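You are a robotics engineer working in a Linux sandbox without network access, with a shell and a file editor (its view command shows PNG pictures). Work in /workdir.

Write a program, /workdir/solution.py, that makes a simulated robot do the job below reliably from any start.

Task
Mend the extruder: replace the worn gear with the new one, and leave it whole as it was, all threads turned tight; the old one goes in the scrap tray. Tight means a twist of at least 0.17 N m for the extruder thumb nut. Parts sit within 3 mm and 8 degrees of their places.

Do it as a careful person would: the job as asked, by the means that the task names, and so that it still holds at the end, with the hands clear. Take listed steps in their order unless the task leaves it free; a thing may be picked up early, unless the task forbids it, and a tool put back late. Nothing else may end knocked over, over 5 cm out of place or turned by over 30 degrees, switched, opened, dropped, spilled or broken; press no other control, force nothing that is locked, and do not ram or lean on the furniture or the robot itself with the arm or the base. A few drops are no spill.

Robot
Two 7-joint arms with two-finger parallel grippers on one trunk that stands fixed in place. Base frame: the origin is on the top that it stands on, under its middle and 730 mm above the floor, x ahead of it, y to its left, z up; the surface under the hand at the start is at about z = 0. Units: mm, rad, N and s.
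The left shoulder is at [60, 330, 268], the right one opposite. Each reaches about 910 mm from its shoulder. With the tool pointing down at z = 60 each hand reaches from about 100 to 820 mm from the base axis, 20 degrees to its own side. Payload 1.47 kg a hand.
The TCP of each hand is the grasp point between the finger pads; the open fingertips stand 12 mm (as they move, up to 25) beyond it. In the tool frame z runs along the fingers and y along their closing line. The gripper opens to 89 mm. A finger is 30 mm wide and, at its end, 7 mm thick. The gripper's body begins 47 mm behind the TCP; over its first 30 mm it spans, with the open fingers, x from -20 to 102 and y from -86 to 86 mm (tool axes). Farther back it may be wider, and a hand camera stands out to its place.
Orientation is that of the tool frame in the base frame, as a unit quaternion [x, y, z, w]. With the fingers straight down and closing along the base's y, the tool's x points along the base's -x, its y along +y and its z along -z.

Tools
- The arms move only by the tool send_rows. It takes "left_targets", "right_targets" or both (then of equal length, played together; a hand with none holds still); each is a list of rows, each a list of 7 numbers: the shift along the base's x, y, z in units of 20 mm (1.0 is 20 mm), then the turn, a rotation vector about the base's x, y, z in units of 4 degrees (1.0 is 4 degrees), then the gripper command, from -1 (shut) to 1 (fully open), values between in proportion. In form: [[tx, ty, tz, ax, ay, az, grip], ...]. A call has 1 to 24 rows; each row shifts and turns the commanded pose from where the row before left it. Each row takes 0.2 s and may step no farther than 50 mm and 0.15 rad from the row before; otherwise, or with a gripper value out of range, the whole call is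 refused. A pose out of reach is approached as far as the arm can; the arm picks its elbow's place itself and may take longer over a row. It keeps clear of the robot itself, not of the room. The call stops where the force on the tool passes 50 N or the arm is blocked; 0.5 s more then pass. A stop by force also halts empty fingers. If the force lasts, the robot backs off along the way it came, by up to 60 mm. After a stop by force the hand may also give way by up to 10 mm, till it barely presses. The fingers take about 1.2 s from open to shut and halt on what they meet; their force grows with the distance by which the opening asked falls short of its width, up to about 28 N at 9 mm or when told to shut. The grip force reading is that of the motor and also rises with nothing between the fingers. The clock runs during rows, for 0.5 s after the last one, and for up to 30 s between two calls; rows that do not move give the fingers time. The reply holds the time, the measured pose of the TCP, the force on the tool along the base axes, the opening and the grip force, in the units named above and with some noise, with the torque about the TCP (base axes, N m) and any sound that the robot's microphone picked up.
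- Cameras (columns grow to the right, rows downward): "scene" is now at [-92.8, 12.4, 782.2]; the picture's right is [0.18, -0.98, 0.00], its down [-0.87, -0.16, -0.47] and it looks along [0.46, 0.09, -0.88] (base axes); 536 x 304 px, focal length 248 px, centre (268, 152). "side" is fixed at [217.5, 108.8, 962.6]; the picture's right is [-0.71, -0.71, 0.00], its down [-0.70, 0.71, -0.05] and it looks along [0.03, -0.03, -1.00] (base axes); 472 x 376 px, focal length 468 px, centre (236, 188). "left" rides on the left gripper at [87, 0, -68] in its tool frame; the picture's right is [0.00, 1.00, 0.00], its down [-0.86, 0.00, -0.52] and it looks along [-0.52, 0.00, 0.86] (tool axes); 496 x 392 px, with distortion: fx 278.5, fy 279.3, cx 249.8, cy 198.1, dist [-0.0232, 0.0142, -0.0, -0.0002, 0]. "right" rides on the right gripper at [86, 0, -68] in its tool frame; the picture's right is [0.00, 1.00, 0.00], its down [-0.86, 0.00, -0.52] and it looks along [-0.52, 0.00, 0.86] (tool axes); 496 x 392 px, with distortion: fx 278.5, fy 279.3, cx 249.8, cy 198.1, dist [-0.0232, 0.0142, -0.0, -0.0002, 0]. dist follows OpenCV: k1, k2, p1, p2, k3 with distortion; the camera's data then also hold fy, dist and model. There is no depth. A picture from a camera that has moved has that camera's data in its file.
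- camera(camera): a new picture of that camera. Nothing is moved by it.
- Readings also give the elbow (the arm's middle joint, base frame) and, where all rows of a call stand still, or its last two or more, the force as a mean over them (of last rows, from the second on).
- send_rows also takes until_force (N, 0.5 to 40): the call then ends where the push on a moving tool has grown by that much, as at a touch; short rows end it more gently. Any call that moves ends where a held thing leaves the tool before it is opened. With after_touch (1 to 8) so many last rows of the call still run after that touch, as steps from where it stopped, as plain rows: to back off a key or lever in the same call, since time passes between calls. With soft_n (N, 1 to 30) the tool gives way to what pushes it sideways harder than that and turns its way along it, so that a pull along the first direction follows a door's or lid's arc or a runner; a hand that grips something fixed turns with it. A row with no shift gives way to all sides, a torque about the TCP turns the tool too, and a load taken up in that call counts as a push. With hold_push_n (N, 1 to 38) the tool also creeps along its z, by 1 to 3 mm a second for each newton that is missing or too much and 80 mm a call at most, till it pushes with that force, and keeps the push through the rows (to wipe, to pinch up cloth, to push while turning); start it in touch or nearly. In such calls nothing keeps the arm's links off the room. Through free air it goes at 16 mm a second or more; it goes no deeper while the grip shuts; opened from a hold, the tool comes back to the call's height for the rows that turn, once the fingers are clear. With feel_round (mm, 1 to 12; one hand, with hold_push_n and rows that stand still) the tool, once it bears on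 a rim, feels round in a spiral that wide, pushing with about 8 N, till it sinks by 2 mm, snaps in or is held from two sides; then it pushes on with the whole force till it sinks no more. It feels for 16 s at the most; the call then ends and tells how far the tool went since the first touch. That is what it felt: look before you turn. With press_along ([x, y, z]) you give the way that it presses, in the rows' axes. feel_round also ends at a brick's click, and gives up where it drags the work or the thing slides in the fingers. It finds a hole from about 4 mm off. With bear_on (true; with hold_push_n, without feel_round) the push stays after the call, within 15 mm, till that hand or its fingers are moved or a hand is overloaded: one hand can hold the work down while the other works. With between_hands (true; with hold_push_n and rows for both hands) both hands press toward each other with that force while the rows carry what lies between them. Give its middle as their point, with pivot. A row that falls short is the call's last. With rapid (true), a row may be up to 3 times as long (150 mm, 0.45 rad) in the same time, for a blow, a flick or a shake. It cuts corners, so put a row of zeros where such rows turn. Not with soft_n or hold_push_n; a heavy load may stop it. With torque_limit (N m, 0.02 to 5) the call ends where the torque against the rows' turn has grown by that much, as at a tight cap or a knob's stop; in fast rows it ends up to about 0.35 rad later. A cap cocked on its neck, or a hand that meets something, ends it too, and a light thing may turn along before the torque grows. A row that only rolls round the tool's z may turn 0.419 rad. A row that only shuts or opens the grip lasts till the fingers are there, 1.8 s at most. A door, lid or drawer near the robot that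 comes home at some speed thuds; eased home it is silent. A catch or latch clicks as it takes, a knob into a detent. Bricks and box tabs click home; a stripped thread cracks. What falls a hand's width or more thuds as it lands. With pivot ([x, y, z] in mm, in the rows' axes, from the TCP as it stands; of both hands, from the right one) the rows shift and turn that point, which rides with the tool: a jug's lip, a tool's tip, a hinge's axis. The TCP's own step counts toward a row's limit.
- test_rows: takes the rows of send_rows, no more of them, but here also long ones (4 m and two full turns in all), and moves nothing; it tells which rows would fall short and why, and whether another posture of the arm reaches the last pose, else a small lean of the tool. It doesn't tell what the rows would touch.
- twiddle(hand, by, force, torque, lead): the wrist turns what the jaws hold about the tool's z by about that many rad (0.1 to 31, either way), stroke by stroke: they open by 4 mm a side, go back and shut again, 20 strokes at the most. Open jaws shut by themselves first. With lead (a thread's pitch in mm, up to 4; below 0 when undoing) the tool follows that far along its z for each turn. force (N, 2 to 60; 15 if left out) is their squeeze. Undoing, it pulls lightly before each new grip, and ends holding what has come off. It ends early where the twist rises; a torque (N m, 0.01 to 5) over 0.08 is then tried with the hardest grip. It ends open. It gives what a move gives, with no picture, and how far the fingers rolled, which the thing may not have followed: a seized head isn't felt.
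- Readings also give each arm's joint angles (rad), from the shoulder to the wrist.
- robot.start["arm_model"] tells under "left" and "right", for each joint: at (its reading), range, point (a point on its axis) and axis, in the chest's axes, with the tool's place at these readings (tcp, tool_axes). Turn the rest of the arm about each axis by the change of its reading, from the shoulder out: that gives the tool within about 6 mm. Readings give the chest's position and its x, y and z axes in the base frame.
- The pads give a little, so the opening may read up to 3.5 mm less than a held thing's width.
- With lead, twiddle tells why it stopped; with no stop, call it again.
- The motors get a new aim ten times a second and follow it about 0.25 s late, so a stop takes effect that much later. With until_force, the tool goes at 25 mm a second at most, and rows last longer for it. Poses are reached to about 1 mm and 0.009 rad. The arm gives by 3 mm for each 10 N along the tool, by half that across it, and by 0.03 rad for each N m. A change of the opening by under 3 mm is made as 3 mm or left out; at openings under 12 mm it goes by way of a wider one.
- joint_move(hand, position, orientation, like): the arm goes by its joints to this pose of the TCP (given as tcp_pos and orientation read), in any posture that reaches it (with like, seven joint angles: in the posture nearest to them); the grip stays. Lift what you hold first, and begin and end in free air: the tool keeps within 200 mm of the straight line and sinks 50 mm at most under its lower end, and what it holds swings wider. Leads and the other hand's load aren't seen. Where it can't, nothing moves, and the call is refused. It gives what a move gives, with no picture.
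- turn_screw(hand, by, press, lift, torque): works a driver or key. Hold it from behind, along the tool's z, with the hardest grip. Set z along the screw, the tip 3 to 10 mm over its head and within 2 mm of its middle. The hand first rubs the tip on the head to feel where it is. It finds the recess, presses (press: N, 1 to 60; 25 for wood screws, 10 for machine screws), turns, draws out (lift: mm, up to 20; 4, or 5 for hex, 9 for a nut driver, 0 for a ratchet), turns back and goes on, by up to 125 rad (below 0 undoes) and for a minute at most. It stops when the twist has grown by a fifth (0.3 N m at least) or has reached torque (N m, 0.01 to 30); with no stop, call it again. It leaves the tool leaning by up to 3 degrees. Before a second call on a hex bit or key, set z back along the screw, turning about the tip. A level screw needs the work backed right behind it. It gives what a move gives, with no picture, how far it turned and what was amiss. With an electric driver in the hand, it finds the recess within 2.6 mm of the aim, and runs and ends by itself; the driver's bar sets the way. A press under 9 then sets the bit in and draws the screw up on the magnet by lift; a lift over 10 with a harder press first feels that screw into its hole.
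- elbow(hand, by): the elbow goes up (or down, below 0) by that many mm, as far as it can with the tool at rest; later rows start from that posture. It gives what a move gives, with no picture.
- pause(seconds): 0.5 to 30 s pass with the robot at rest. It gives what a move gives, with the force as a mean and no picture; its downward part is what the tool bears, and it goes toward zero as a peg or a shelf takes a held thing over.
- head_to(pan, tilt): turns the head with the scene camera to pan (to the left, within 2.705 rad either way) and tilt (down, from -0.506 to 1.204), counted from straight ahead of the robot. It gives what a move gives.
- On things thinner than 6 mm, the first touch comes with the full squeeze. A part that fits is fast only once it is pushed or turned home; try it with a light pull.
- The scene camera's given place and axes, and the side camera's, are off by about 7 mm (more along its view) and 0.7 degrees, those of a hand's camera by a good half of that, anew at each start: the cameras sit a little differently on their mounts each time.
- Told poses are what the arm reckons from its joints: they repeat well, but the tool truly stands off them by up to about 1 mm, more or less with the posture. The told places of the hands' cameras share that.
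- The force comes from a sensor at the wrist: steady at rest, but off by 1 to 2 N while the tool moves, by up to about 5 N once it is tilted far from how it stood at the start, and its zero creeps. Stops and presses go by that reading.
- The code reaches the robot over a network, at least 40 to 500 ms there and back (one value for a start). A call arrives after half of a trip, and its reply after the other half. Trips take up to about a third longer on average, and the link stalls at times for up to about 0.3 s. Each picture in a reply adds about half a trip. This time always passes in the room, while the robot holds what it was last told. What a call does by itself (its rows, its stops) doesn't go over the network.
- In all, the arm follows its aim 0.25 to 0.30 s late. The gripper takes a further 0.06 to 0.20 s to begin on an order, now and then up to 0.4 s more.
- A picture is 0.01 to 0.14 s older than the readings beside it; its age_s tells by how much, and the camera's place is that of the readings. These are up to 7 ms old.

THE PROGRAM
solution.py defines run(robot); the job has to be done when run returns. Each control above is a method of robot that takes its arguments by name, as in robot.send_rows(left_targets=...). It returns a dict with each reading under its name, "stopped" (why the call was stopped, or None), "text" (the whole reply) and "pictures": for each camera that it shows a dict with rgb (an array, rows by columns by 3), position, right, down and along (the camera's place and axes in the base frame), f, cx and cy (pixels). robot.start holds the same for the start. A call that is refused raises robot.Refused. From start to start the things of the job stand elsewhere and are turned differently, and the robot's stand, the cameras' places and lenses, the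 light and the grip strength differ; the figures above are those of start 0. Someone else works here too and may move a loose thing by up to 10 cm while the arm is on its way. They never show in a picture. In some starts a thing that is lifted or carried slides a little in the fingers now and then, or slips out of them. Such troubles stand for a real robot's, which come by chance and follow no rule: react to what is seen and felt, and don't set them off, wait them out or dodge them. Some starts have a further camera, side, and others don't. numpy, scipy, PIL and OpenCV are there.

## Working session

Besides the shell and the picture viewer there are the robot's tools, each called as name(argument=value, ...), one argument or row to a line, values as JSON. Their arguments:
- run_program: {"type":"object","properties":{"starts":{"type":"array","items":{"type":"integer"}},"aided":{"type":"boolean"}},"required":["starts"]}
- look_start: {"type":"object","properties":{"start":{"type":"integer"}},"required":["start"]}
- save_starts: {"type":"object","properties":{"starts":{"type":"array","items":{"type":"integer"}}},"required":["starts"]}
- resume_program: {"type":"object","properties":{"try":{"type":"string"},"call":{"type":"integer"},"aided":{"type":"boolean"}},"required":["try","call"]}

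Start 0 reads:
time: 0.0
left_tcp_pos: [421.3, 373.8, 269.9]
left_orientation: [0.0, 1.0, 0.0, -0.001]
left_wrist_force: [0.0, 0.1, 0.0]
left_ft_torque: [-0.01, 0.0, 0.0]
left_width: 88.8
left_grip_force: 0.0
left_joint angles: [-0.876, -0.489, 0.634, 2.286, 0.295, 1.274, 2.751]
left_elbow: [19.9, 233.0, 547.1]
right_tcp_pos: [387.4, -57.9, 299.6]
right_orientation: [0.0, 1.0, 0.0, 0.0]
right_wrist_force: [0.0, 0.1, -0.1]
right_ft_torque: [-0.01, 0.0, 0.0]
right_width: 88.8
right_grip_force: 0.1
right_joint angles: [0.618, -0.18, 0.068, 2.028, 0.014, 1.293, -2.459]
right_elbow: [57.1, -327.9, 566.0]
chest position: [0.1, -0.0, 267.8]
chest axes: [[1.0, 0.0, 0.0], [0.0, 1.0, 0.0], [0.0, 0.0, 1.0]]
head pan, tilt: [0.183, 1.08]
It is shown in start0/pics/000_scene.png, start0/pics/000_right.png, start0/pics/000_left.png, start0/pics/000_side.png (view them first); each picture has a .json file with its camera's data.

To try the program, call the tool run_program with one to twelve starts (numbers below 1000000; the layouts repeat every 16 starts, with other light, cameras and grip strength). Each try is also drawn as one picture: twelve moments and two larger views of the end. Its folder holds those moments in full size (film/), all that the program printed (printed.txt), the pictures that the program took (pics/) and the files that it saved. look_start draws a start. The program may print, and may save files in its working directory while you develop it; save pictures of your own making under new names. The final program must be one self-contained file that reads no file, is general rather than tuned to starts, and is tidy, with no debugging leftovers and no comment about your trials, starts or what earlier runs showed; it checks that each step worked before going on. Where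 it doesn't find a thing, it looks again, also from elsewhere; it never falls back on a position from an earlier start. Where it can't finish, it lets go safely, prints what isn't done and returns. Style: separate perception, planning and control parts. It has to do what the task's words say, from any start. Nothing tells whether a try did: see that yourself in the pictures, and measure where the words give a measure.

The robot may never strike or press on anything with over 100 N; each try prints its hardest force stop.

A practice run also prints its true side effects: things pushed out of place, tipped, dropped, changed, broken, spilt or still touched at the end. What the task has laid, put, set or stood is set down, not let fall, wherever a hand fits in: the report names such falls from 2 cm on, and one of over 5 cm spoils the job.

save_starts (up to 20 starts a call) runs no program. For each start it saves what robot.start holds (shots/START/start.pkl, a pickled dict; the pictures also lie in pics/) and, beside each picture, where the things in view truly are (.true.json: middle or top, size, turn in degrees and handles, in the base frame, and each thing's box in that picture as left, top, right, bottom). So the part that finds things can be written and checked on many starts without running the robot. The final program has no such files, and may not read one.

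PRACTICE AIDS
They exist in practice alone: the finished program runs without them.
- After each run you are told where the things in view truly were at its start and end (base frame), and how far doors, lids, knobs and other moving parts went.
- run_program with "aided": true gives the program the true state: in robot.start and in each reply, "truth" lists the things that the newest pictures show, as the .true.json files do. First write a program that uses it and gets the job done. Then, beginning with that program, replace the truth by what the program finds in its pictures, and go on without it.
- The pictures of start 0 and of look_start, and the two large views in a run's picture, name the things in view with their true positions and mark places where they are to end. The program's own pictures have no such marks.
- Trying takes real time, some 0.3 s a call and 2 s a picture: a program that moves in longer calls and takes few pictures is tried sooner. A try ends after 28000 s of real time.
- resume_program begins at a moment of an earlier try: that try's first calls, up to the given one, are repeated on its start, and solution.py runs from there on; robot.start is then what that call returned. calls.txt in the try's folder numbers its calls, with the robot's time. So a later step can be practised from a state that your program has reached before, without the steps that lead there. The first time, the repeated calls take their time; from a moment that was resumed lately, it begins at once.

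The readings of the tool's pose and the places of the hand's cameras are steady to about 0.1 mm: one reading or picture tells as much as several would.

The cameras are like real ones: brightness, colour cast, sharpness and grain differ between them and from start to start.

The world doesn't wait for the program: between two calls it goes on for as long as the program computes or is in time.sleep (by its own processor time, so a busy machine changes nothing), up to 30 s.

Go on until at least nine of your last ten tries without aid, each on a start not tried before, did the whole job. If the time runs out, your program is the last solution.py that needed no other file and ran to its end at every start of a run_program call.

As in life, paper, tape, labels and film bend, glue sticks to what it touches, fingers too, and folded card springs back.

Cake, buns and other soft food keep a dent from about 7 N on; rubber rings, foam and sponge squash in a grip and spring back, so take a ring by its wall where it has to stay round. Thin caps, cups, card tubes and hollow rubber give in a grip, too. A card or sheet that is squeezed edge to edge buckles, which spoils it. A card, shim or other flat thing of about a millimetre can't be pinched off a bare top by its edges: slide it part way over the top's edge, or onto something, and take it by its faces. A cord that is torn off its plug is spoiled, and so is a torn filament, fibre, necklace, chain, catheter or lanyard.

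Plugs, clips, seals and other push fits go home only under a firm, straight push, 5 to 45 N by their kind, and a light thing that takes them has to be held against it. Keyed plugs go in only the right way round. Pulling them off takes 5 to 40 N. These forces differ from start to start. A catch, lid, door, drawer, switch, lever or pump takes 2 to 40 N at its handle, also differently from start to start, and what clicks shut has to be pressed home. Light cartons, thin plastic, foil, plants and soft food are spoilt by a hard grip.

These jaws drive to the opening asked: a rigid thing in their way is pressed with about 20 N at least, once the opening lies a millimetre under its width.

```bash
cd /workdir; ls -laR . | head -60; cat start0/pics/*.json; nproc; free -g; python3 -c "import cv2, scipy, numpy; print(cv2.__version__, scipy.__version__, numpy.__version__)"
```

```text
.:
total 16
drwxr-xr-x  4 agent agent 4096 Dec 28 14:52 .
drwxr-xr-x 22 root  root  4096 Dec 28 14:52 ..
drwxr-xr-x  2 agent agent 4096 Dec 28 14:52 pics
drwxr-xr-x  3 agent agent 4096 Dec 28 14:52 start0

./pics:
total 8
drwxr-xr-x 2 agent agent 4096 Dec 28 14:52 .
drwxr-xr-x 4 agent agent 4096 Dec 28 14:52 ..

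./start0:
total 12
drwxr-xr-x 3 agent agent 4096 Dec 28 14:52 .
drwxr-xr-x 4 agent agent 4096 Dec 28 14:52 ..
drwxr-xr-x 2 agent agent 4096 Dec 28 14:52 pics

./start0/pics:
total 1192
drwxr-xr-x 2 agent agent   4096 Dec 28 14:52 .
drwxr-xr-x 3 agent agent   4096 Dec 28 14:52 ..
-rw-r--r-- 1 agent agent    269 Jan  1  1970 000_left.json
-rw-r--r-- 1 agent agent 306525 Jan  1  1970 000_left.png
-rw-r--r-- 1 agent agent    271 Jan  1  1970 000_right.json
-rw-r--r-- 1 agent agent 311040 Jan  1  1970 000_right.png
-rw-r--r-- 1 agent agent    191 Jan  1  1970 000_scene.json
-rw-r--r-- 1 agent agent 245184 Jan  1  1970 000_scene.png
-rw-r--r-- 1 agent agent    195 Jan  1  1970 000_side.json
-rw-r--r-- 1 agent agent 327832 Jan  1  1970 000_side.png
{"position": [334.8, 375.1, 338.9], "right": [0.0013, 1.0, -0.0019], "down": [0.857, -0.0002, 0.5153], "along": [0.5153, -0.0022, -0.857], "f": 278.5, "cx": 249.8, "cy": 198.1, "fy": 279.3, "dist": [-0.0232, 0.0142, -0.0, -0.0002, 0], "model": "radial", "age_s": 0.022}{"position": [301.2, -56.4, 367.6], "right": [0.0016, 1.0, -0.0013], "down": [0.8567, -0.0007, 0.5158], "along": [0.5158, -0.0019, -0.8567], "f": 278.5, "cx": 249.8, "cy": 198.1, "fy": 279.3, "dist": [-0.0232, 0.0142, -0.0, -0.0002, 0], "model": "radial", "age_s": 0.048}{"position": [-92.8, 12.4, 782.2], "right": [0.1814, -0.9834, 0.0], "down": [-0.8675, -0.16, -0.471], "along": [0.4632, 0.0855, -0.8821], "f": 248.5, "cx": 268.0, "cy": 152.0, "age_s": 0.044}{"position": [217.5, 108.8, 962.6], "right": [-0.709, -0.7052, 0.0], "down": [-0.7045, 0.7082, -0.0464], "along": [0.0327, -0.0329, -0.9989], "f": 467.8, "cx": 236.0, "cy": 188.0, "age_s": 0.037}2
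               total        used        free      shared  buff/cache   available
Mem:               3           0           3           0           0           3
Swap:              0           0           0
4.12.0 1.16.1 2.3.5
```

View /workdir/start0/pics/000_scene.png

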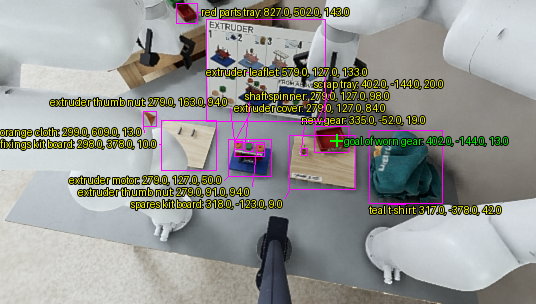

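View /workdir/start0/pics/000_right.png

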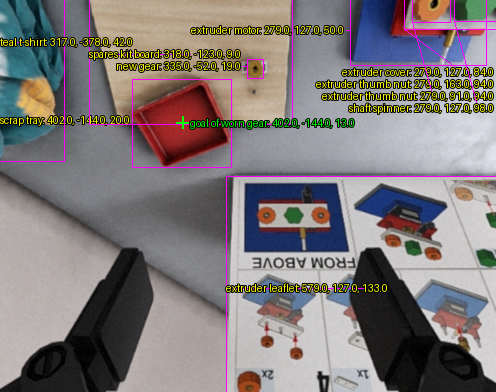

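View /workdir/start0/pics/000_left.png

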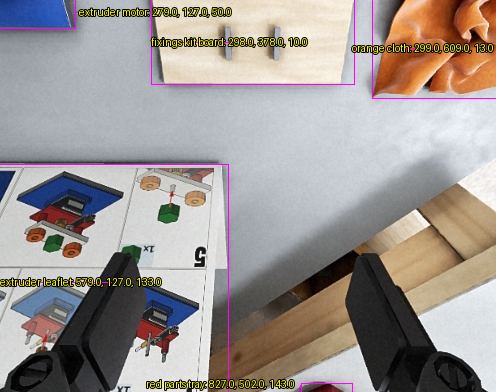

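View /workdir/start0/pics/000_side.png

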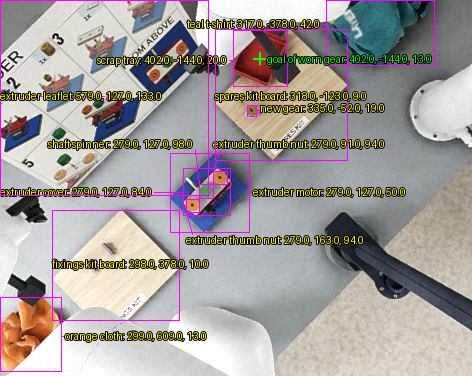

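save_starts(
  starts=[0,1,2,3,4,5,6,7,8,9,10,11,12,13,14,15],
)

```text
shots/0: start.pkl, pics/000_scene.true.json, pics/000_right.true.json, pics/000_left.true.json, pics/000_side.true.json
shots/1: start.pkl, pics/000_scene.true.json, pics/000_right.true.json, pics/000_left.true.json, pics/000_side.true.json
shots/2: start.pkl, pics/000_scene.true.json, pics/000_right.true.json, pics/000_left.true.json, pics/000_side.true.json
shots/3: start.pkl, pics/000_scene.true.json, pics/000_right.true.json, pics/000_left.true.json, pics/000_side.true.json
shots/4: start.pkl, pics/000_scene.true.json, pics/000_right.true.json, pics/000_left.true.json, pics/000_side.true.json
shots/5: start.pkl, pics/000_scene.true.json, pics/000_right.true.json, pics/000_left.true.json, pics/000_side.true.json
shots/6: start.pkl, pics/000_scene.true.json, pics/000_right.true.json, pics/000_left.true.json, pics/000_side.true.json
shots/7: start.pkl, pics/000_scene.true.json, pics/000_right.true.json, pics/000_left.true.json, pics/000_side.true.json
shots/8: start.pkl, pics/000_scene.true.json, pics/000_right.true.json, pics/000_left.true.json, pics/000_side.true.json
shots/9: start.pkl, pics/000_scene.true.json, pics/000_right.true.json, pics/000_left.true.json, pics/000_side.true.json
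shots/10: start.pkl, pics/000_scene.true.json, pics/000_right.true.json, pics/000_left.true.json, pics/000_side.true.json
shots/11: start.pkl, pics/000_scene.true.json, pics/000_right.true.json, pics/000_left.true.json, pics/000_side.true.json
shots/12: start.pkl, pics/000_scene.true.json, pics/000_right.true.json, pics/000_left.true.json, pics/000_side.true.json
shots/13: start.pkl, pics/000_scene.true.json, pics/000_right.true.json, pics/000_left.true.json, pics/000_side.true.json
shots/14: start.pkl, pics/000_scene.true.json, pics/000_right.true.json, pics/000_left.true.json, pics/000_side.true.json
shots/15: start.pkl, pics/000_scene.true.json, pics/000_right.true.json, pics/000_left.true.json, pics/000_side.true.json
```

```bash
cd /workdir; ls shots/0 shots/0/pics; cat shots/0/pics/000_scene.true.json; echo; python3 -c "
import pickle
d=pickle.load(open('shots/0/start.pkl','rb'))
for k,v in d.items():
    if k=='pictures':
        for c,p in v.items(): print(c,{a:(b if a!='rgb' else b.shape) for a,b in p.items()})
    else: print(k,repr(v))
"
```

```text
shots/0:
pics
start.pkl

shots/0/pics:
000_left.json
000_left.png
000_left.true.json
000_right.json
000_right.png
000_right.true.json
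000_scene.json
000_scene.png
000_scene.true.json
000_side.json
000_side.png
000_side.true.json
{"time_s": 0.0, "things": [{"name": "extruder motor", "centre": [279.0, 127.0, 50.0], "size": [130.0, 100.0, 99.0], "yaw": -90.0, "tilt": 0, "foot_top_z": [0.0, 99.0], "box": [228, 139, 271, 176]}, {"name": "new gear", "centre": [335.0, -52.0, 19.0], "size": [18.0, 18.0, 20.0], "yaw": 71.0, "tilt": 0, "foot_top_z": [9.0, 29.0], "box": [301, 148, 307, 155]}, {"name": "extruder cover", "centre": [279.0, 127.0, 84.0], "size": [92.0, 34.0, 8.0], "yaw": -90.0, "tilt": 0, "foot_top_z": [80.0, 88.0], "box": [234, 142, 264, 156]}, {"name": "extruder thumb nut", "centre": [279.0, 163.0, 94.0], "size": [25.0, 25.0, 13.0], "yaw": -90.0, "tilt": 0, "foot_top_z": [88.0, 101.0], "box": [234, 141, 242, 149]}, {"name": "extruder thumb nut", "centre": [279.0, 91.0, 94.0], "size": [25.0, 25.0, 13.0], "yaw": -90.0, "tilt": 0, "foot_top_z": [88.0, 101.0], "box": [256, 144, 264, 152]}, {"name": "shaft spinner", "centre": [279.0, 127.0, 98.0], "size": [25.0, 25.0, 15.0], "yaw": -90.0, "tilt": 0, "foot_top_z": [90.0, 105.0], "box": [245, 142, 253, 151]}, {"name": "scrap", "top": [402.0, -144.0, 13.0], "size": [94.0, 74.0], "yaw": -68.0}, {"name": "fixings kit board", "centre": [298.0, 378.0, 10.0], "size": [200.0, 170.0, 19.0], "yaw": -90.0, "tilt": 0, "foot_top_z": [0.0, 19.0], "box": [161, 120, 216, 170]}, {"name": "scrap tray", "centre": [402.0, -144.0, 20.0], "size": [100.0, 80.0, 22.0], "yaw": -68.0, "tilt": 0, "foot_top_z": [9.0, 31.0], "box": [314, 126, 348, 152]}, {"name": "spares kit board", "centre": [318.0, -123.0, 9.0], "size": [220.0, 170.0, 17.0], "yaw": -90.0, "tilt": 0, "foot_top_z": [0.0, 17.0], "box": [289, 135, 355, 189]}, {"name": "extruder leaflet", "centre": [579.0, 127.0, 133.0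], "size": [420.0, 193.0, 265.0], "yaw": -90.0, "tilt": 0, "foot_top_z": [0.0, 265.0], "box": [206, 19, 325, 121]}, {"name": "orange cloth", "centre": [299.0, 609.0, 13.0], "corners": [[213.0, 515.0, 1.0], [399.0, 520.0, 1.0], [372.0, 700.0, 8.0], [205.0, 715.0, 1.0]], "top_z": 43.0, "own_corners": [[205.0, 715.0, 1.0], [213.0, 515.0, 1.0], [399.0, 520.0, 1.0], [372.0, 700.0, 8.0]], "lies_open": 0.4, "box": [143, 111, 156, 126]}, {"name": "teal t-shirt", "centre": [317.0, -378.0, 42.0], "corners": [[231.0, -479.0, 47.0], [401.0, -481.0, 2.0], [398.0, -299.0, 38.0], [213.0, -311.0, 13.0]], "top_z": 125.0, "own_corners": [[222.0, -388.0, 2.0], [338.0, -365.0, 1.0], [222.0, -452.0, 10.0], [240.0, -314.0, 3.0]], "lies_open": 0.11, "neck": [401.0, -430.0, 10.0], "box": [369, 130, 442, 203]}, {"name": "red parts tray", "centre": [827.0, 502.0, 143.0], "size": [80.0, 56.0, 26.0], "yaw": -135.0, "tilt": 0, "foot_top_z": [130.0, 156.0], "box": [176, 3, 197, 23]}]}
stopped None
text 'time: 0.0\nleft_tcp_pos: [421.3, 373.8, 269.9]\nleft_orientation: [0.0, 1.0, 0.0, -0.001]\nleft_wrist_force: [0.0, 0.1, 0.0]\nleft_ft_torque: [-0.01, 0.0, 0.0]\nleft_width: 88.8\nleft_grip_force: 0.0\nleft_joint angles: [-0.876, -0.489, 0.634, 2.286, 0.295, 1.274, 2.751]\nleft_elbow: [19.9, 233.0, 547.1]\nright_tcp_pos: [387.4, -57.9, 299.6]\nright_orientation: [0.0, 1.0, 0.0, 0.0]\nright_wrist_force: [0.0, 0.1, -0.1]\nright_ft_torque: [-0.01, 0.0, 0.0]\nright_width: 88.8\nright_grip_force: 0.1\nright_joint angles: [0.618, -0.18, 0.068, 2.028, 0.014, 1.293, -2.459]\nright_elbow: [57.1, -327.9, 566.0]\nchest position: [0.1, -0.0, 267.8]\nchest axes: [[1.0, 0.0, 0.0], [0.0, 1.0, 0.0], [0.0, 0.0, 1.0]]\nhead pan, tilt: [0.183, 1.08]'
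time 0.0
left_tcp_pos [421.3, 373.8, 269.9]
left_orientation [0.0, 1.0, 0.0, -0.001]
left_wrist_force [0.0, 0.1, 0.0]
left_ft_torque [-0.01, 0.0, 0.0]
left_width 88.8
left_grip_force 0.0
left_joint angles [-0.876, -0.489, 0.634, 2.286, 0.295, 1.274, 2.751]
left_elbow [19.9, 233.0, 547.1]
right_tcp_pos [387.4, -57.9, 299.6]
right_orientation [0.0, 1.0, 0.0, 0.0]
right_wrist_force [0.0, 0.1, -0.1]
right_ft_torque [-0.01, 0.0, 0.0]
right_width 88.8
right_grip_force 0.1
right_joint angles [0.618, -0.18, 0.068, 2.028, 0.014, 1.293, -2.459]
right_elbow [57.1, -327.9, 566.0]
chest position [0.1, -0.0, 267.8]
chest axes [[1.0, 0.0, 0.0], [0.0, 1.0, 0.0], [0.0, 0.0, 1.0]]
head pan, tilt [0.183, 1.08]
scene {'position': array([-92.8,  12.4, 782.2]), 'right': array([ 0.1814, -0.9834,  0.    ]), 'down': array([-0.8675, -0.16  , -0.471 ]), 'along': array([ 0.4632,  0.0855, -0.8821]), 'f': 248.5, 'cx': 268.0, 'cy': 152.0, 'age_s': 0.044, 'rgb': (304, 536, 3)}
right {'position': array([301.2, -56.4, 367.6]), 'right': array([ 0.0016,  1.    , -0.0013]), 'down': array([ 8.567e-01, -7.000e-04,  5.158e-01]), 'along': array([ 0.5158, -0.0019, -0.8567]), 'f': 278.5, 'cx': 249.8, 'cy': 198.1, 'fy': 279.3, 'dist': array([-0.0232,  0.0142, -0.    , -0.0002,  0.    ]), 'model': 'radial', 'age_s': 0.048, 'rgb': (392, 496, 3)}
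left {'position': array([334.8, 375.1, 338.9]), 'right': array([ 0.0013,  1.    , -0.0019]), 'down': array([ 8.570e-01, -2.000e-04,  5.153e-01]), 'along': array([ 0.5153, -0.0022, -0.857 ]), 'f': 278.5, 'cx': 249.8, 'cy': 198.1, 'fy': 279.3, 'dist': array([-0.0232,  0.0142, -0.    , -0.0002,  0.    ]), 'model': 'radial', 'age_s': 0.022, 'rgb': (392, 496, 3)}
side {'position': array([217.5, 108.8, 962.6]), 'right': array([-0.709 , -0.7052,  0.    ]), 'down': array([-0.7045,  0.7082, -0.0464]), 'along': array([ 0.0327, -0.0329, -0.9989]), 'f': 467.8, 'cx': 236.0, 'cy': 188.0, 'age_s': 0.037, 'rgb': (376, 472, 3)}
arm_model {'left': {'at': [-0.87685, -0.48922, 0.6339, 2.28656, 0.29548, 1.27409, 2.75046], 'range': [[-3.05433, 3.05433], [-2.02458, 2.05949], [-3.05433, 3.05433], [-0.05236, 3.15905], [-3.05433, 3.05433], [-1.65806, 3.10669], [-3.05433, 3.05433]], 'point': [[60.0, 330.0, 0.0], [60.0, 330.0, 0.0], [-28.1, 224.1, 258.7], [19.7, 233.0, 278.5], [351.2, 344.9, 248.9], [351.2, 344.9, 248.9], [421.4, 373.8, 151.8]], 'axis': [[0.0, 0.0, -1.0], [-0.7687, 0.6396, 0.0], [0.3006, 0.3613, -0.8827], [-0.285, 0.9172, 0.2784], [-0.8841, -0.3637, 0.2935], [-0.3805, 0.9248, 0.0001], [0.001, 0.0004, 1.0]], 'slides': [False, False, False, False, False, False, False], 'tcp': [421.2, 373.8, 2.0], 'tool_axes': [[-1.0, 0.0008, 0.001], [0.0008, 1.0, -0.0004], [-0.001, -0.0004, -1.0]]}, 'right': {'at': [0.61854, -0.18064, 0.06842, 2.02825, 0.01326, 1.29364, -2.45847], 'range': [[-3.05433, 3.05433], [-2.02458, 2.05949], [-3.05433, 3.05433], [-0.05236, 3.15905], [-3.05433, 3.05433], [-1.65806, 3.10669], [-3.05433, 3.05433]], 'point': [[60.0, -330.0, 0.0], [60.0, -330.0, 0.0], [17.1, -360.5, 288.3], [57.0, -327.7, 297.7], [328.5, -105.8, 278.5], [328.5, -105.8, 278.5], [387.4, -57.9, 181.5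]], 'axis': [[0.0, 0.0, 1.0], [-0.5799, 0.8147, 0.0], [-0.1464, -0.1042, 0.9837], [-0.6333, 0.7738, -0.0123], [0.7464, 0.6066, -0.2737], [-0.6306, 0.7761, 0.0004], [-0.0004, 0.0002, -1.0]], 'slides': [False, False, False, False, False, False, False], 'tcp': [387.4, -57.8, 31.7], 'tool_axes': [[-1.0, 0.0008, 0.0004], [0.0008, 1.0, 0.0002], [-0.0004, 0.0002, -1.0]]}}
```

```bash
cd /workdir; python3 -c "
import pickle,json,glob
for s in range(16):
    d=pickle.load(open(f'shots/{s}/start.pkl','rb'))
    print('==',s,list(d['pictures']),d['left_tcp_pos'],d['right_tcp_pos'],d['head pan, tilt'],d['chest position'], {c:p['rgb'].shape for c,p in d['pictures'].items()}, d['pictures']['right']['f'])
    seen={}
    for f in glob.glob(f'shots/{s}/pics/*.true.json'):
        for t in json.load(open(f))['things']:
            seen[(t['name'],str(t.get('centre')))]=t
    for k in sorted(seen):
        t=seen[k]
        print('   ',t['name'],t.get('centre',t.get('top')),t.get('size'),t.get('yaw'),t.get('foot_top_z'))
"
```

```text
== 0 ['scene', 'right', 'left', 'side'] [421.3, 373.8, 269.9] [387.4, -57.9, 299.6] [0.183, 1.08] [0.1, -0.0, 267.8] {'scene': (304, 536, 3), 'right': (392, 496, 3), 'left': (392, 496, 3), 'side': (376, 472, 3)} 278.5
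    extruder cover [279.0, 127.0, 84.0] [92.0, 34.0, 8.0] -90.0 [80.0, 88.0]
    extruder leaflet [579.0, 127.0, 133.0] [420.0, 193.0, 265.0] -90.0 [0.0, 265.0]
    extruder motor [279.0, 127.0, 50.0] [130.0, 100.0, 99.0] -90.0 [0.0, 99.0]
    extruder thumb nut [279.0, 163.0, 94.0] [25.0, 25.0, 13.0] -90.0 [88.0, 101.0]
    extruder thumb nut [279.0, 91.0, 94.0] [25.0, 25.0, 13.0] -90.0 [88.0, 101.0]
    fixings kit board [298.0, 378.0, 10.0] [200.0, 170.0, 19.0] -90.0 [0.0, 19.0]
    new gear [335.0, -52.0, 19.0] [18.0, 18.0, 20.0] 71.0 [9.0, 29.0]
    orange cloth [299.0, 609.0, 13.0] None None None
    red parts tray [827.0, 502.0, 143.0] [80.0, 56.0, 26.0] -135.0 [130.0, 156.0]
    scrap [402.0, -144.0, 13.0] [94.0, 74.0] -68.0 None
    scrap tray [402.0, -144.0, 20.0] [100.0, 80.0, 22.0] -68.0 [9.0, 31.0]
    shaft spinner [279.0, 127.0, 98.0] [25.0, 25.0, 15.0] -90.0 [90.0, 105.0]
    spares kit board [318.0, -123.0, 9.0] [220.0, 170.0, 17.0] -90.0 [0.0, 17.0]
    teal t-shirt [317.0, -378.0, 42.0] None None None
== 1 ['scene', 'right', 'left', 'side'] [394.5, 308.6, 280.4] [384.5, -74.6, 301.5] [0.117, 1.091] [-0.2, -0.0, 268.0] {'scene': (304, 536, 3), 'right': (392, 496, 3), 'left': (392, 496, 3), 'side': (376, 472, 3)} 278.5
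    extruder cover [279.0, 127.0, 84.0] [92.0, 34.0, 8.0] -90.0 [80.0, 88.0]
    extruder leaflet [579.0, 127.0, 133.0] [420.0, 193.0, 265.0] -90.0 [0.0, 265.0]
    extruder motor [279.0, 127.0, 50.0] [130.0, 100.0, 99.0] -90.0 [0.0, 99.0]
    extruder thumb nut [279.0, 163.0, 94.0] [25.0, 25.0, 13.0] -90.0 [88.0, 101.0]
    extruder thumb nut [279.0, 91.0, 94.0] [25.0, 25.0, 13.0] -90.0 [88.0, 101.0]
    fixings kit board [298.0, 378.0, 10.0] [200.0, 170.0, 19.0] -90.0 [0.0, 19.0]
    new gear [401.0, -57.0, 19.0] [18.0, 18.0, 20.0] 178.0 [9.0, 29.0]
    orange cloth [299.0, 609.0, 13.0] None None None
    scrap [310.0, -119.0, 13.0] [94.0, 74.0] -26.0 None
    scrap tray [310.0, -119.0, 20.0] [100.0, 80.0, 22.0] -26.0 [9.0, 31.0]
    shaft spinner [279.0, 127.0, 98.0] [25.0, 25.0, 15.0] -90.0 [90.0, 105.0]
    spares kit board [318.0, -123.0, 9.0] [220.0, 170.0, 17.0] -90.0 [0.0, 17.0]
    teal t-shirt [317.0, -378.0, 42.0] None None None
== 2 ['scene', 'right', 'left', 'side'] [460.3, 407.9, 319.4] [389.5, -35.9, 298.2] [-0.059, 1.127] [0.0, 0.1, 267.8] {'scene': (304, 536, 3), 'right': (392, 496, 3), 'left': (392, 496, 3), 'side': (376, 472, 3)} 278.5
    extruder cover [279.0, 127.0, 84.0] [92.0, 34.0, 8.0] -90.0 [80.0, 88.0]
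    extruder leaflet [579.0, 127.0, 133.0] [420.0, 193.0, 265.0] -90.0 [0.0, 265.0]
    extruder motor [279.0, 127.0, 50.0] [130.0, 100.0, 99.0] -90.0 [0.0, 99.0]
    extruder thumb nut [279.0, 163.0, 94.0] [25.0, 25.0, 13.0] -90.0 [88.0, 101.0]
    extruder thumb nut [279.0, 91.0, 94.0] [25.0, 25.0, 13.0] -90.0 [88.0, 101.0]
    fixings kit board [298.0, 378.0, 10.0] [200.0, 170.0, 19.0] -90.0 [0.0, 19.0]
    hex key [820.0, 622.0, 133.0] [95.0, 36.0, 5.0] -135.0 [130.0, 135.0]
    new gear [342.0, 3.0, 8.0] [18.0, 18.0, 20.0] -2.0 [-3.0, 20.0]
    orange cloth [299.0, 609.0, 13.0] None None None
    red parts tray [827.0, 502.0, 143.0] [80.0, 56.0, 26.0] -135.0 [130.0, 156.0]
    scrap [307.0, -117.0, 13.0] [94.0, 74.0] -165.0 None
    scrap tray [307.0, -117.0, 20.0] [100.0, 80.0, 22.0] -165.0 [9.0, 31.0]
    shaft spinner [279.0, 127.0, 98.0] [25.0, 25.0, 15.0] -90.0 [90.0, 105.0]
    spares kit board [318.0, -123.0, 9.0] [220.0, 170.0, 17.0] -90.0 [0.0, 17.0]
    teal t-shirt [317.0, -378.0, 42.0] None None None
== 3 ['scene', 'right', 'left', 'side'] [372.7, 274.5, 319.8] [461.0, -34.1, 263.7] [0.279, 1.112] [0.0, -0.0, 267.9] {'scene': (304, 536, 3), 'right': (392, 496, 3), 'left': (392, 496, 3), 'side': (376, 472, 3)} 278.5
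    extruder cover [279.0, 142.0, 84.0] [92.0, 34.0, 8.0] -85.0 [80.0, 88.0]
    extruder leaflet [578.0, 170.0, 133.0] [420.0, 193.0, 265.0] -85.0 [0.0, 265.0]
    extruder motor [279.0, 142.0, 50.0] [130.0, 100.0, 99.0] -85.0 [0.0, 99.0]
    extruder thumb nut [276.0, 178.0, 94.0] [25.0, 25.0, 13.0] -85.0 [88.0, 101.0]
    extruder thumb nut [282.0, 106.0, 94.0] [25.0, 25.0, 13.0] -85.0 [88.0, 101.0]
    fixings kit board [300.0, 377.0, 10.0] [200.0, 170.0, 19.0] -59.0 [0.0, 19.0]
    new gear [393.0, -148.0, 19.0] [18.0, 18.0, 20.0] -163.0 [9.0, 29.0]
    scrap [302.0, -105.0, 13.0] [94.0, 74.0] 7.0 None
    scrap tray [302.0, -105.0, 20.0] [100.0, 80.0, 22.0] 7.0 [9.0, 31.0]
    shaft spinner [279.0, 142.0, 98.0] [25.0, 25.0, 15.0] -85.0 [90.0, 105.0]
    spares kit board [326.0, -119.0, 9.0] [220.0, 170.0, 17.0] -94.0 [0.0, 17.0]
    teal t-shirt [317.0, -378.0, 42.0] None None None
== 4 ['scene', 'right', 'left', 'side'] [421.5, 383.8, 334.1] [462.6, -18.8, 264.5] [0.162, 1.077] [0.0, -0.1, 268.1] {'scene': (304, 536, 3), 'right': (392, 496, 3), 'left': (392, 496, 3), 'side': (376, 472, 3)} 278.5
    extruder cover [281.0, 137.0, 84.0] [92.0, 34.0, 8.0] -89.0 [80.0, 88.0]
    extruder leaflet [581.0, 140.0, 133.0] [420.0, 193.0, 265.0] -89.0 [0.0, 265.0]
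    extruder motor [281.0, 137.0, 50.0] [130.0, 100.0, 99.0] -89.0 [0.0, 99.0]
    extruder thumb nut [281.0, 173.0, 94.0] [25.0, 25.0, 13.0] -89.0 [88.0, 101.0]
    extruder thumb nut [282.0, 101.0, 94.0] [25.0, 25.0, 13.0] -89.0 [88.0, 101.0]
    fixings kit board [298.0, 378.0, 10.0] [200.0, 170.0, 19.0] -90.0 [0.0, 19.0]
    new gear [372.0, -1.0, 10.0] [18.0, 18.0, 20.0] 25.0 [0.0, 20.0]
    orange cloth [299.0, 609.0, 13.0] None None None
    scrap [264.0, -81.0, 13.0] [94.0, 74.0] 48.0 None
    scrap tray [264.0, -81.0, 20.0] [100.0, 80.0, 22.0] 48.0 [9.0, 31.0]
    shaft spinner [281.0, 137.0, 98.0] [25.0, 25.0, 15.0] -89.0 [90.0, 105.0]
    spares kit board [318.0, -123.0, 9.0] [220.0, 170.0, 17.0] -90.0 [0.0, 17.0]
    teal t-shirt [317.0, -378.0, 42.0] None None None
== 5 ['scene', 'right', 'left', 'side'] [437.4, 403.9, 329.5] [382.2, -85.8, 344.2] [0.152, 1.086] [0.1, 0.0, 267.9] {'scene': (304, 536, 3), 'right': (392, 496, 3), 'left': (392, 496, 3), 'side': (376, 472, 3)} 278.5
    extruder cover [279.0, 127.0, 84.0] [92.0, 34.0, 8.0] -90.0 [80.0, 88.0]
    extruder leaflet [579.0, 127.0, 133.0] [420.0, 193.0, 265.0] -90.0 [0.0, 265.0]
    extruder motor [279.0, 127.0, 50.0] [130.0, 100.0, 99.0] -90.0 [0.0, 99.0]
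    extruder thumb nut [279.0, 163.0, 94.0] [25.0, 25.0, 13.0] -90.0 [88.0, 101.0]
    extruder thumb nut [279.0, 91.0, 94.0] [25.0, 25.0, 13.0] -90.0 [88.0, 101.0]
    fixings kit board [288.0, 362.0, 10.0] [200.0, 170.0, 19.0] -62.0 [0.0, 19.0]
    new gear [228.0, 11.0, 8.0] [18.0, 18.0, 20.0] -166.0 [-3.0, 20.0]
    orange cloth [299.0, 609.0, 13.0] None None None
    red parts tray [827.0, 502.0, 143.0] [80.0, 56.0, 26.0] -135.0 [130.0, 156.0]
    scrap [396.0, -113.0, 13.0] [94.0, 74.0] -39.0 None
    scrap tray [396.0, -113.0, 20.0] [100.0, 80.0, 22.0] -39.0 [9.0, 31.0]
    shaft spinner [279.0, 127.0, 98.0] [25.0, 25.0, 15.0] -90.0 [90.0, 105.0]
    spares kit board [318.0, -123.0, 9.0] [220.0, 170.0, 17.0] -90.0 [0.0, 17.0]
    teal t-shirt [317.0, -378.0, 42.0] None None None
== 6 ['scene', 'right', 'left', 'side'] [411.4, 212.0, 312.9] [483.1, -91.3, 326.3] [0.496, 1.199] [0.1, -0.1, 268.1] {'scene': (304, 536, 3), 'right': (392, 496, 3), 'left': (392, 496, 3), 'side': (376, 472, 3)} 278.5
    extruder cover [151.0, 51.0, 84.0] [92.0, 34.0, 8.0] -73.0 [80.0, 88.0]
    extruder leaflet [607.0, 123.0, 133.0] [420.0, 193.0, 265.0] -108.0 [0.0, 265.0]
    extruder motor [151.0, 51.0, 50.0] [130.0, 100.0, 99.0] -73.0 [0.0, 99.0]
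    extruder thumb nut [140.0, 85.0, 94.0] [25.0, 25.0, 13.0] -73.0 [88.0, 101.0]
    extruder thumb nut [161.0, 16.0, 94.0] [25.0, 25.0, 13.0] -73.0 [88.0, 101.0]
    fixings kit board [315.0, 355.0, 10.0] [200.0, 170.0, 19.0] -91.0 [0.0, 19.0]
    new gear [244.0, -21.0, 19.0] [18.0, 18.0, 20.0] 26.0 [9.0, 29.0]
    scrap [313.0, -82.0, 13.0] [94.0, 74.0] -48.0 None
    scrap tray [313.0, -82.0, 20.0] [100.0, 80.0, 22.0] -48.0 [9.0, 31.0]
    shaft spinner [151.0, 51.0, 98.0] [25.0, 25.0, 15.0] -73.0 [90.0, 105.0]
    spares kit board [318.0, -123.0, 9.0] [220.0, 170.0, 17.0] -90.0 [0.0, 17.0]
    teal t-shirt [317.0, -378.0, 42.0] None None None
== 7 ['scene', 'right', 'left', 'side'] [401.4, 314.6, 262.2] [390.7, -30.5, 321.4] [0.188, 1.084] [0.3, 0.1, 268.0] {'scene': (304, 536, 3), 'right': (392, 496, 3), 'left': (392, 496, 3), 'side': (376, 472, 3)} 278.5
    extruder cover [279.0, 127.0, 84.0] [92.0, 34.0, 8.0] -90.0 [80.0, 88.0]
    extruder leaflet [579.0, 127.0, 133.0] [420.0, 193.0, 265.0] -90.0 [0.0, 265.0]
    extruder motor [279.0, 127.0, 50.0] [130.0, 100.0, 99.0] -90.0 [0.0, 99.0]
    extruder thumb nut [279.0, 163.0, 94.0] [25.0, 25.0, 13.0] -90.0 [88.0, 101.0]
    extruder thumb nut [279.0, 91.0, 94.0] [25.0, 25.0, 13.0] -90.0 [88.0, 101.0]
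    fixings kit board [298.0, 378.0, 10.0] [200.0, 170.0, 19.0] -90.0 [0.0, 19.0]
    new gear [253.0, 4.0, 8.0] [18.0, 18.0, 20.0] -175.0 [-3.0, 20.0]
    orange cloth [299.0, 609.0, 13.0] None None None
    scrap [384.0, -104.0, 13.0] [94.0, 74.0] 116.0 None
    scrap tray [384.0, -104.0, 20.0] [100.0, 80.0, 22.0] 116.0 [9.0, 31.0]
    shaft spinner [279.0, 127.0, 98.0] [25.0, 25.0, 15.0] -90.0 [90.0, 105.0]
    spares kit board [318.0, -123.0, 9.0] [220.0, 170.0, 17.0] -90.0 [0.0, 17.0]
    teal t-shirt [317.0, -378.0, 42.0] None None None
== 8 ['scene', 'right', 'left', 'side'] [470.5, 360.7, 315.8] [381.8, -88.3, 313.7] [-0.038, 1.108] [-0.1, -0.2, 268.0] {'scene': (304, 536, 3), 'right': (392, 496, 3), 'left': (392, 496, 3), 'side': (376, 472, 3)} 278.5
    extruder cover [279.0, 127.0, 84.0] [92.0, 34.0, 8.0] -90.0 [80.0, 88.0]
    extruder leaflet [579.0, 127.0, 133.0] [420.0, 193.0, 265.0] -90.0 [0.0, 265.0]
    extruder motor [279.0, 127.0, 50.0] [130.0, 100.0, 99.0] -90.0 [0.0, 99.0]
    extruder thumb nut [279.0, 163.0, 94.0] [25.0, 25.0, 13.0] -90.0 [88.0, 101.0]
    extruder thumb nut [279.0, 91.0, 94.0] [25.0, 25.0, 13.0] -90.0 [88.0, 101.0]
    fixings kit board [298.0, 378.0, 10.0] [200.0, 170.0, 19.0] -90.0 [0.0, 19.0]
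    new gear [311.0, -34.0, 19.0] [18.0, 18.0, 20.0] 35.0 [9.0, 29.0]
    orange cloth [299.0, 609.0, 13.0] None None None
    red parts tray [827.0, 502.0, 143.0] [80.0, 56.0, 26.0] -135.0 [130.0, 156.0]
    scrap [323.0, -163.0, 13.0] [94.0, 74.0] -90.0 None
    scrap tray [323.0, -163.0, 20.0] [100.0, 80.0, 22.0] -90.0 [9.0, 31.0]
    shaft spinner [279.0, 127.0, 98.0] [25.0, 25.0, 15.0] -90.0 [90.0, 105.0]
    spares kit board [318.0, -123.0, 9.0] [220.0, 170.0, 17.0] -90.0 [0.0, 17.0]
    teal t-shirt [317.0, -378.0, 42.0] None None None
== 9 ['scene', 'right', 'left', 'side'] [373.7, 272.4, 348.8] [390.2, -32.5, 310.6] [0.25, 1.096] [-0.0, -0.2, 267.9] {'scene': (304, 536, 3), 'right': (392, 496, 3), 'left': (392, 496, 3), 'side': (376, 472, 3)} 278.5
    extruder cover [279.0, 127.0, 84.0] [92.0, 34.0, 8.0] -90.0 [80.0, 88.0]
    extruder leaflet [579.0, 127.0, 133.0] [420.0, 193.0, 265.0] -90.0 [0.0, 265.0]
    extruder motor [279.0, 127.0, 50.0] [130.0, 100.0, 99.0] -90.0 [0.0, 99.0]
    extruder thumb nut [279.0, 163.0, 94.0] [25.0, 25.0, 13.0] -90.0 [88.0, 101.0]
    extruder thumb nut [279.0, 91.0, 94.0] [25.0, 25.0, 13.0] -90.0 [88.0, 101.0]
    fixings kit board [298.0, 378.0, 10.0] [200.0, 170.0, 19.0] -90.0 [0.0, 19.0]
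    new gear [311.0, -40.0, 19.0] [18.0, 18.0, 20.0] -47.0 [9.0, 29.0]
    scrap [295.0, -117.0, 13.0] [94.0, 74.0] -47.0 None
    scrap tray [295.0, -117.0, 20.0] [100.0, 80.0, 22.0] -47.0 [9.0, 31.0]
    shaft spinner [279.0, 127.0, 98.0] [25.0, 25.0, 15.0] -90.0 [90.0, 105.0]
    spares kit board [318.0, -123.0, 9.0] [220.0, 170.0, 17.0] -90.0 [0.0, 17.0]
    teal t-shirt [317.0, -378.0, 42.0] None None None
== 10 ['scene', 'right', 'left', 'side'] [360.8, 290.2, 353.6] [461.7, -23.6, 264.2] [-0.126, 1.019] [0.0, -0.2, 267.8] {'scene': (304, 536, 3), 'right': (392, 496, 3), 'left': (392, 496, 3), 'side': (376, 472, 3)} 278.5
    extruder cover [279.0, 127.0, 84.0] [92.0, 34.0, 8.0] -90.0 [80.0, 88.0]
    extruder leaflet [579.0, 127.0, 133.0] [420.0, 193.0, 265.0] -90.0 [0.0, 265.0]
    extruder motor [279.0, 127.0, 50.0] [130.0, 100.0, 99.0] -90.0 [0.0, 99.0]
    extruder thumb nut [279.0, 163.0, 94.0] [25.0, 25.0, 13.0] -90.0 [88.0, 101.0]
    extruder thumb nut [279.0, 91.0, 94.0] [25.0, 25.0, 13.0] -90.0 [88.0, 101.0]
    fixings kit board [298.0, 378.0, 10.0] [200.0, 170.0, 19.0] -90.0 [0.0, 19.0]
    new gear [388.0, -57.0, 19.0] [18.0, 18.0, 20.0] -54.0 [9.0, 29.0]
    scrap [266.0, -78.0, 13.0] [94.0, 74.0] 58.0 None
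    scrap tray [266.0, -78.0, 20.0] [100.0, 80.0, 22.0] 58.0 [9.0, 31.0]
    shaft spinner [279.0, 127.0, 98.0] [25.0, 25.0, 15.0] -90.0 [90.0, 105.0]
    spares kit board [318.0, -123.0, 9.0] [220.0, 170.0, 17.0] -90.0 [0.0, 17.0]
    teal t-shirt [317.0, -378.0, 42.0] None None None
== 11 ['scene', 'right', 'left', 'side'] [419.8, 330.0, 286.7] [462.4, -10.1, 292.5] [0.052, 1.14] [0.1, -0.1, 267.8] {'scene': (304, 536, 3), 'right': (392, 496, 3), 'left': (392, 496, 3), 'side': (376, 472, 3)} 278.5
    extruder cover [172.0, 90.0, 84.0] [92.0, 34.0, 8.0] -38.0 [80.0, 88.0]
    extruder leaflet [607.0, 110.0, 133.0] [420.0, 193.0, 265.0] -93.0 [0.0, 265.0]
    extruder motor [172.0, 90.0, 50.0] [130.0, 100.0, 99.0] -38.0 [0.0, 99.0]
    extruder thumb nut [143.0, 112.0, 94.0] [25.0, 25.0, 13.0] -38.0 [88.0, 101.0]
    extruder thumb nut [200.0, 68.0, 94.0] [25.0, 25.0, 13.0] -38.0 [88.0, 101.0]
    fixings kit board [312.0, 333.0, 10.0] [200.0, 170.0, 19.0] -98.0 [0.0, 19.0]
    new gear [431.0, -110.0, 10.0] [18.0, 18.0, 20.0] -52.0 [0.0, 20.0]
    orange cloth [299.0, 609.0, 13.0] None None None
    scrap [265.0, -74.0, 13.0] [94.0, 74.0] 159.0 None
    scrap tray [265.0, -74.0, 20.0] [100.0, 80.0, 22.0] 159.0 [9.0, 31.0]
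    shaft spinner [172.0, 90.0, 98.0] [25.0, 25.0, 15.0] -38.0 [90.0, 105.0]
    spares kit board [318.0, -123.0, 9.0] [220.0, 170.0, 17.0] -90.0 [0.0, 17.0]
== 12 ['scene', 'right', 'left', 'side'] [384.5, 257.7, 302.0] [386.9, -60.7, 313.3] [0.07, 1.077] [0.1, -0.0, 268.0] {'scene': (304, 536, 3), 'right': (392, 496, 3), 'left': (392, 496, 3), 'side': (376, 472, 3)} 278.5
    extruder cover [279.0, 127.0, 84.0] [92.0, 34.0, 8.0] -90.0 [80.0, 88.0]
    extruder leaflet [579.0, 127.0, 133.0] [420.0, 193.0, 265.0] -90.0 [0.0, 265.0]
    extruder motor [279.0, 127.0, 50.0] [130.0, 100.0, 99.0] -90.0 [0.0, 99.0]
    extruder thumb nut [279.0, 163.0, 94.0] [25.0, 25.0, 13.0] -90.0 [88.0, 101.0]
    extruder thumb nut [279.0, 91.0, 94.0] [25.0, 25.0, 13.0] -90.0 [88.0, 101.0]
    fixings kit board [298.0, 378.0, 10.0] [200.0, 170.0, 19.0] -90.0 [0.0, 19.0]
    new gear [203.0, 1.0, 10.0] [18.0, 18.0, 20.0] 116.0 [0.0, 20.0]
    scrap [421.0, -125.0, 11.0] [94.0, 74.0] 101.0 None
    scrap tray [422.0, -125.0, 17.0] [100.0, 80.0, 22.0] 101.0 [0.0, 35.0]
    shaft spinner [279.0, 127.0, 98.0] [25.0, 25.0, 15.0] -90.0 [90.0, 105.0]
    spares kit board [318.0, -123.0, 9.0] [220.0, 170.0, 17.0] -90.0 [0.0, 17.0]
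    teal t-shirt [317.0, -378.0, 42.0] None None None
== 13 ['scene', 'right', 'left', 'side'] [412.2, 353.2, 266.5] [515.4, -32.8, 288.2] [-0.278, 1.11] [0.1, -0.1, 267.9] {'scene': (304, 536, 3), 'right': (392, 496, 3), 'left': (392, 496, 3), 'side': (376, 472, 3)} 278.5
    extruder cover [279.0, 127.0, 84.0] [92.0, 34.0, 8.0] -90.0 [80.0, 88.0]
    extruder leaflet [579.0, 127.0, 133.0] [420.0, 193.0, 265.0] -90.0 [0.0, 265.0]
    extruder motor [279.0, 127.0, 50.0] [130.0, 100.0, 99.0] -90.0 [0.0, 99.0]
    extruder thumb nut [279.0, 163.0, 94.0] [25.0, 25.0, 13.0] -90.0 [88.0, 101.0]
    extruder thumb nut [279.0, 91.0, 94.0] [25.0, 25.0, 13.0] -90.0 [88.0, 101.0]
    fixings kit board [298.0, 378.0, 10.0] [200.0, 170.0, 19.0] -90.0 [0.0, 19.0]
    new gear [337.0, 4.0, 10.0] [18.0, 18.0, 20.0] -24.0 [0.0, 20.0]
    orange cloth [299.0, 609.0, 13.0] None None None
    scrap [397.0, -146.0, 13.0] [94.0, 74.0] 101.0 None
    scrap tray [397.0, -146.0, 20.0] [100.0, 80.0, 22.0] 101.0 [9.0, 31.0]
    shaft spinner [279.0, 127.0, 98.0] [25.0, 25.0, 15.0] -90.0 [90.0, 105.0]
    spares kit board [318.0, -123.0, 9.0] [220.0, 170.0, 17.0] -90.0 [0.0, 17.0]
== 14 ['scene', 'right', 'left', 'side'] [338.8, 445.2, 366.1] [510.8, -18.9, 279.8] [-0.028, 1.115] [-0.2, -0.0, 268.1] {'scene': (304, 536, 3), 'right': (392, 496, 3), 'left': (392, 496, 3), 'side': (376, 472, 3)} 278.5
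    extruder cover [188.0, 143.0, 84.0] [92.0, 34.0, 8.0] -139.0 [80.0, 88.0]
    extruder leaflet [598.0, 145.0, 133.0] [420.0, 193.0, 265.0] -74.0 [0.0, 265.0]
    extruder motor [188.0, 143.0, 50.0] [130.0, 100.0, 99.0] -139.0 [0.0, 99.0]
    extruder thumb nut [161.0, 120.0, 94.0] [25.0, 25.0, 13.0] -139.0 [88.0, 101.0]
    extruder thumb nut [215.0, 167.0, 94.0] [25.0, 25.0, 13.0] -139.0 [88.0, 101.0]
    fixings kit board [298.0, 378.0, 10.0] [200.0, 170.0, 19.0] -90.0 [0.0, 19.0]
    new gear [200.0, -38.0, 10.0] [18.0, 18.0, 20.0] -44.0 [0.0, 20.0]
    orange cloth [299.0, 609.0, 13.0] None None None
    scrap [342.0, -109.0, 13.0] [94.0, 74.0] 57.0 None
    scrap tray [342.0, -109.0, 20.0] [100.0, 80.0, 22.0] 57.0 [9.0, 31.0]
    shaft spinner [188.0, 143.0, 98.0] [25.0, 25.0, 15.0] -139.0 [90.0, 105.0]
    spares kit board [318.0, -123.0, 9.0] [220.0, 170.0, 17.0] -90.0 [0.0, 17.0]
== 15 ['scene', 'right', 'left', 'side'] [374.5, 272.5, 325.6] [382.2, -87.6, 307.9] [-0.016, 1.162] [0.1, -0.2, 267.9] {'scene': (304, 536, 3), 'right': (392, 496, 3), 'left': (392, 496, 3), 'side': (376, 472, 3)} 278.5
    extruder cover [157.0, 77.0, 84.0] [92.0, 34.0, 8.0] -47.0 [80.0, 88.0]
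    extruder leaflet [625.0, 88.0, 133.0] [420.0, 193.0, 265.0] -90.0 [0.0, 265.0]
    extruder motor [157.0, 77.0, 50.0] [130.0, 100.0, 99.0] -47.0 [0.0, 99.0]
    extruder thumb nut [133.0, 103.0, 94.0] [25.0, 25.0, 13.0] -47.0 [88.0, 101.0]
    extruder thumb nut [182.0, 50.0, 94.0] [25.0, 25.0, 13.0] -47.0 [88.0, 101.0]
    fixings kit board [286.0, 262.0, 10.0] [200.0, 170.0, 19.0] -92.0 [0.0, 19.0]
    new gear [401.0, -71.0, 19.0] [18.0, 18.0, 20.0] 75.0 [9.0, 29.0]
    scrap [337.0, -142.0, 13.0] [94.0, 74.0] 38.0 None
    scrap tray [337.0, -142.0, 20.0] [100.0, 80.0, 22.0] 38.0 [9.0, 31.0]
    shaft spinner [157.0, 77.0, 98.0] [25.0, 25.0, 15.0] -47.0 [90.0, 105.0]
    spares kit board [318.0, -123.0, 9.0] [220.0, 170.0, 17.0] -90.0 [0.0, 17.0]
    teal t-shirt [317.0, -378.0, 42.0] None None None
```

```bash
cd /workdir; python3 -c "
import cv2,numpy as np
ims=[cv2.resize(cv2.imread(f'shots/{s}/pics/000_scene.png'),(536,304)) for s in range(16)]
cv2.imwrite('m0.png',np.vstack([np.hstack(ims[i*3:i*3+3]) for i in range(3)]))
cv2.imwrite('m1.png',np.vstack([np.hstack((ims[9:]+ims[:2])[i*3:i*3+3]) for i in range(3)]))
"
```

```text
(no output)
```

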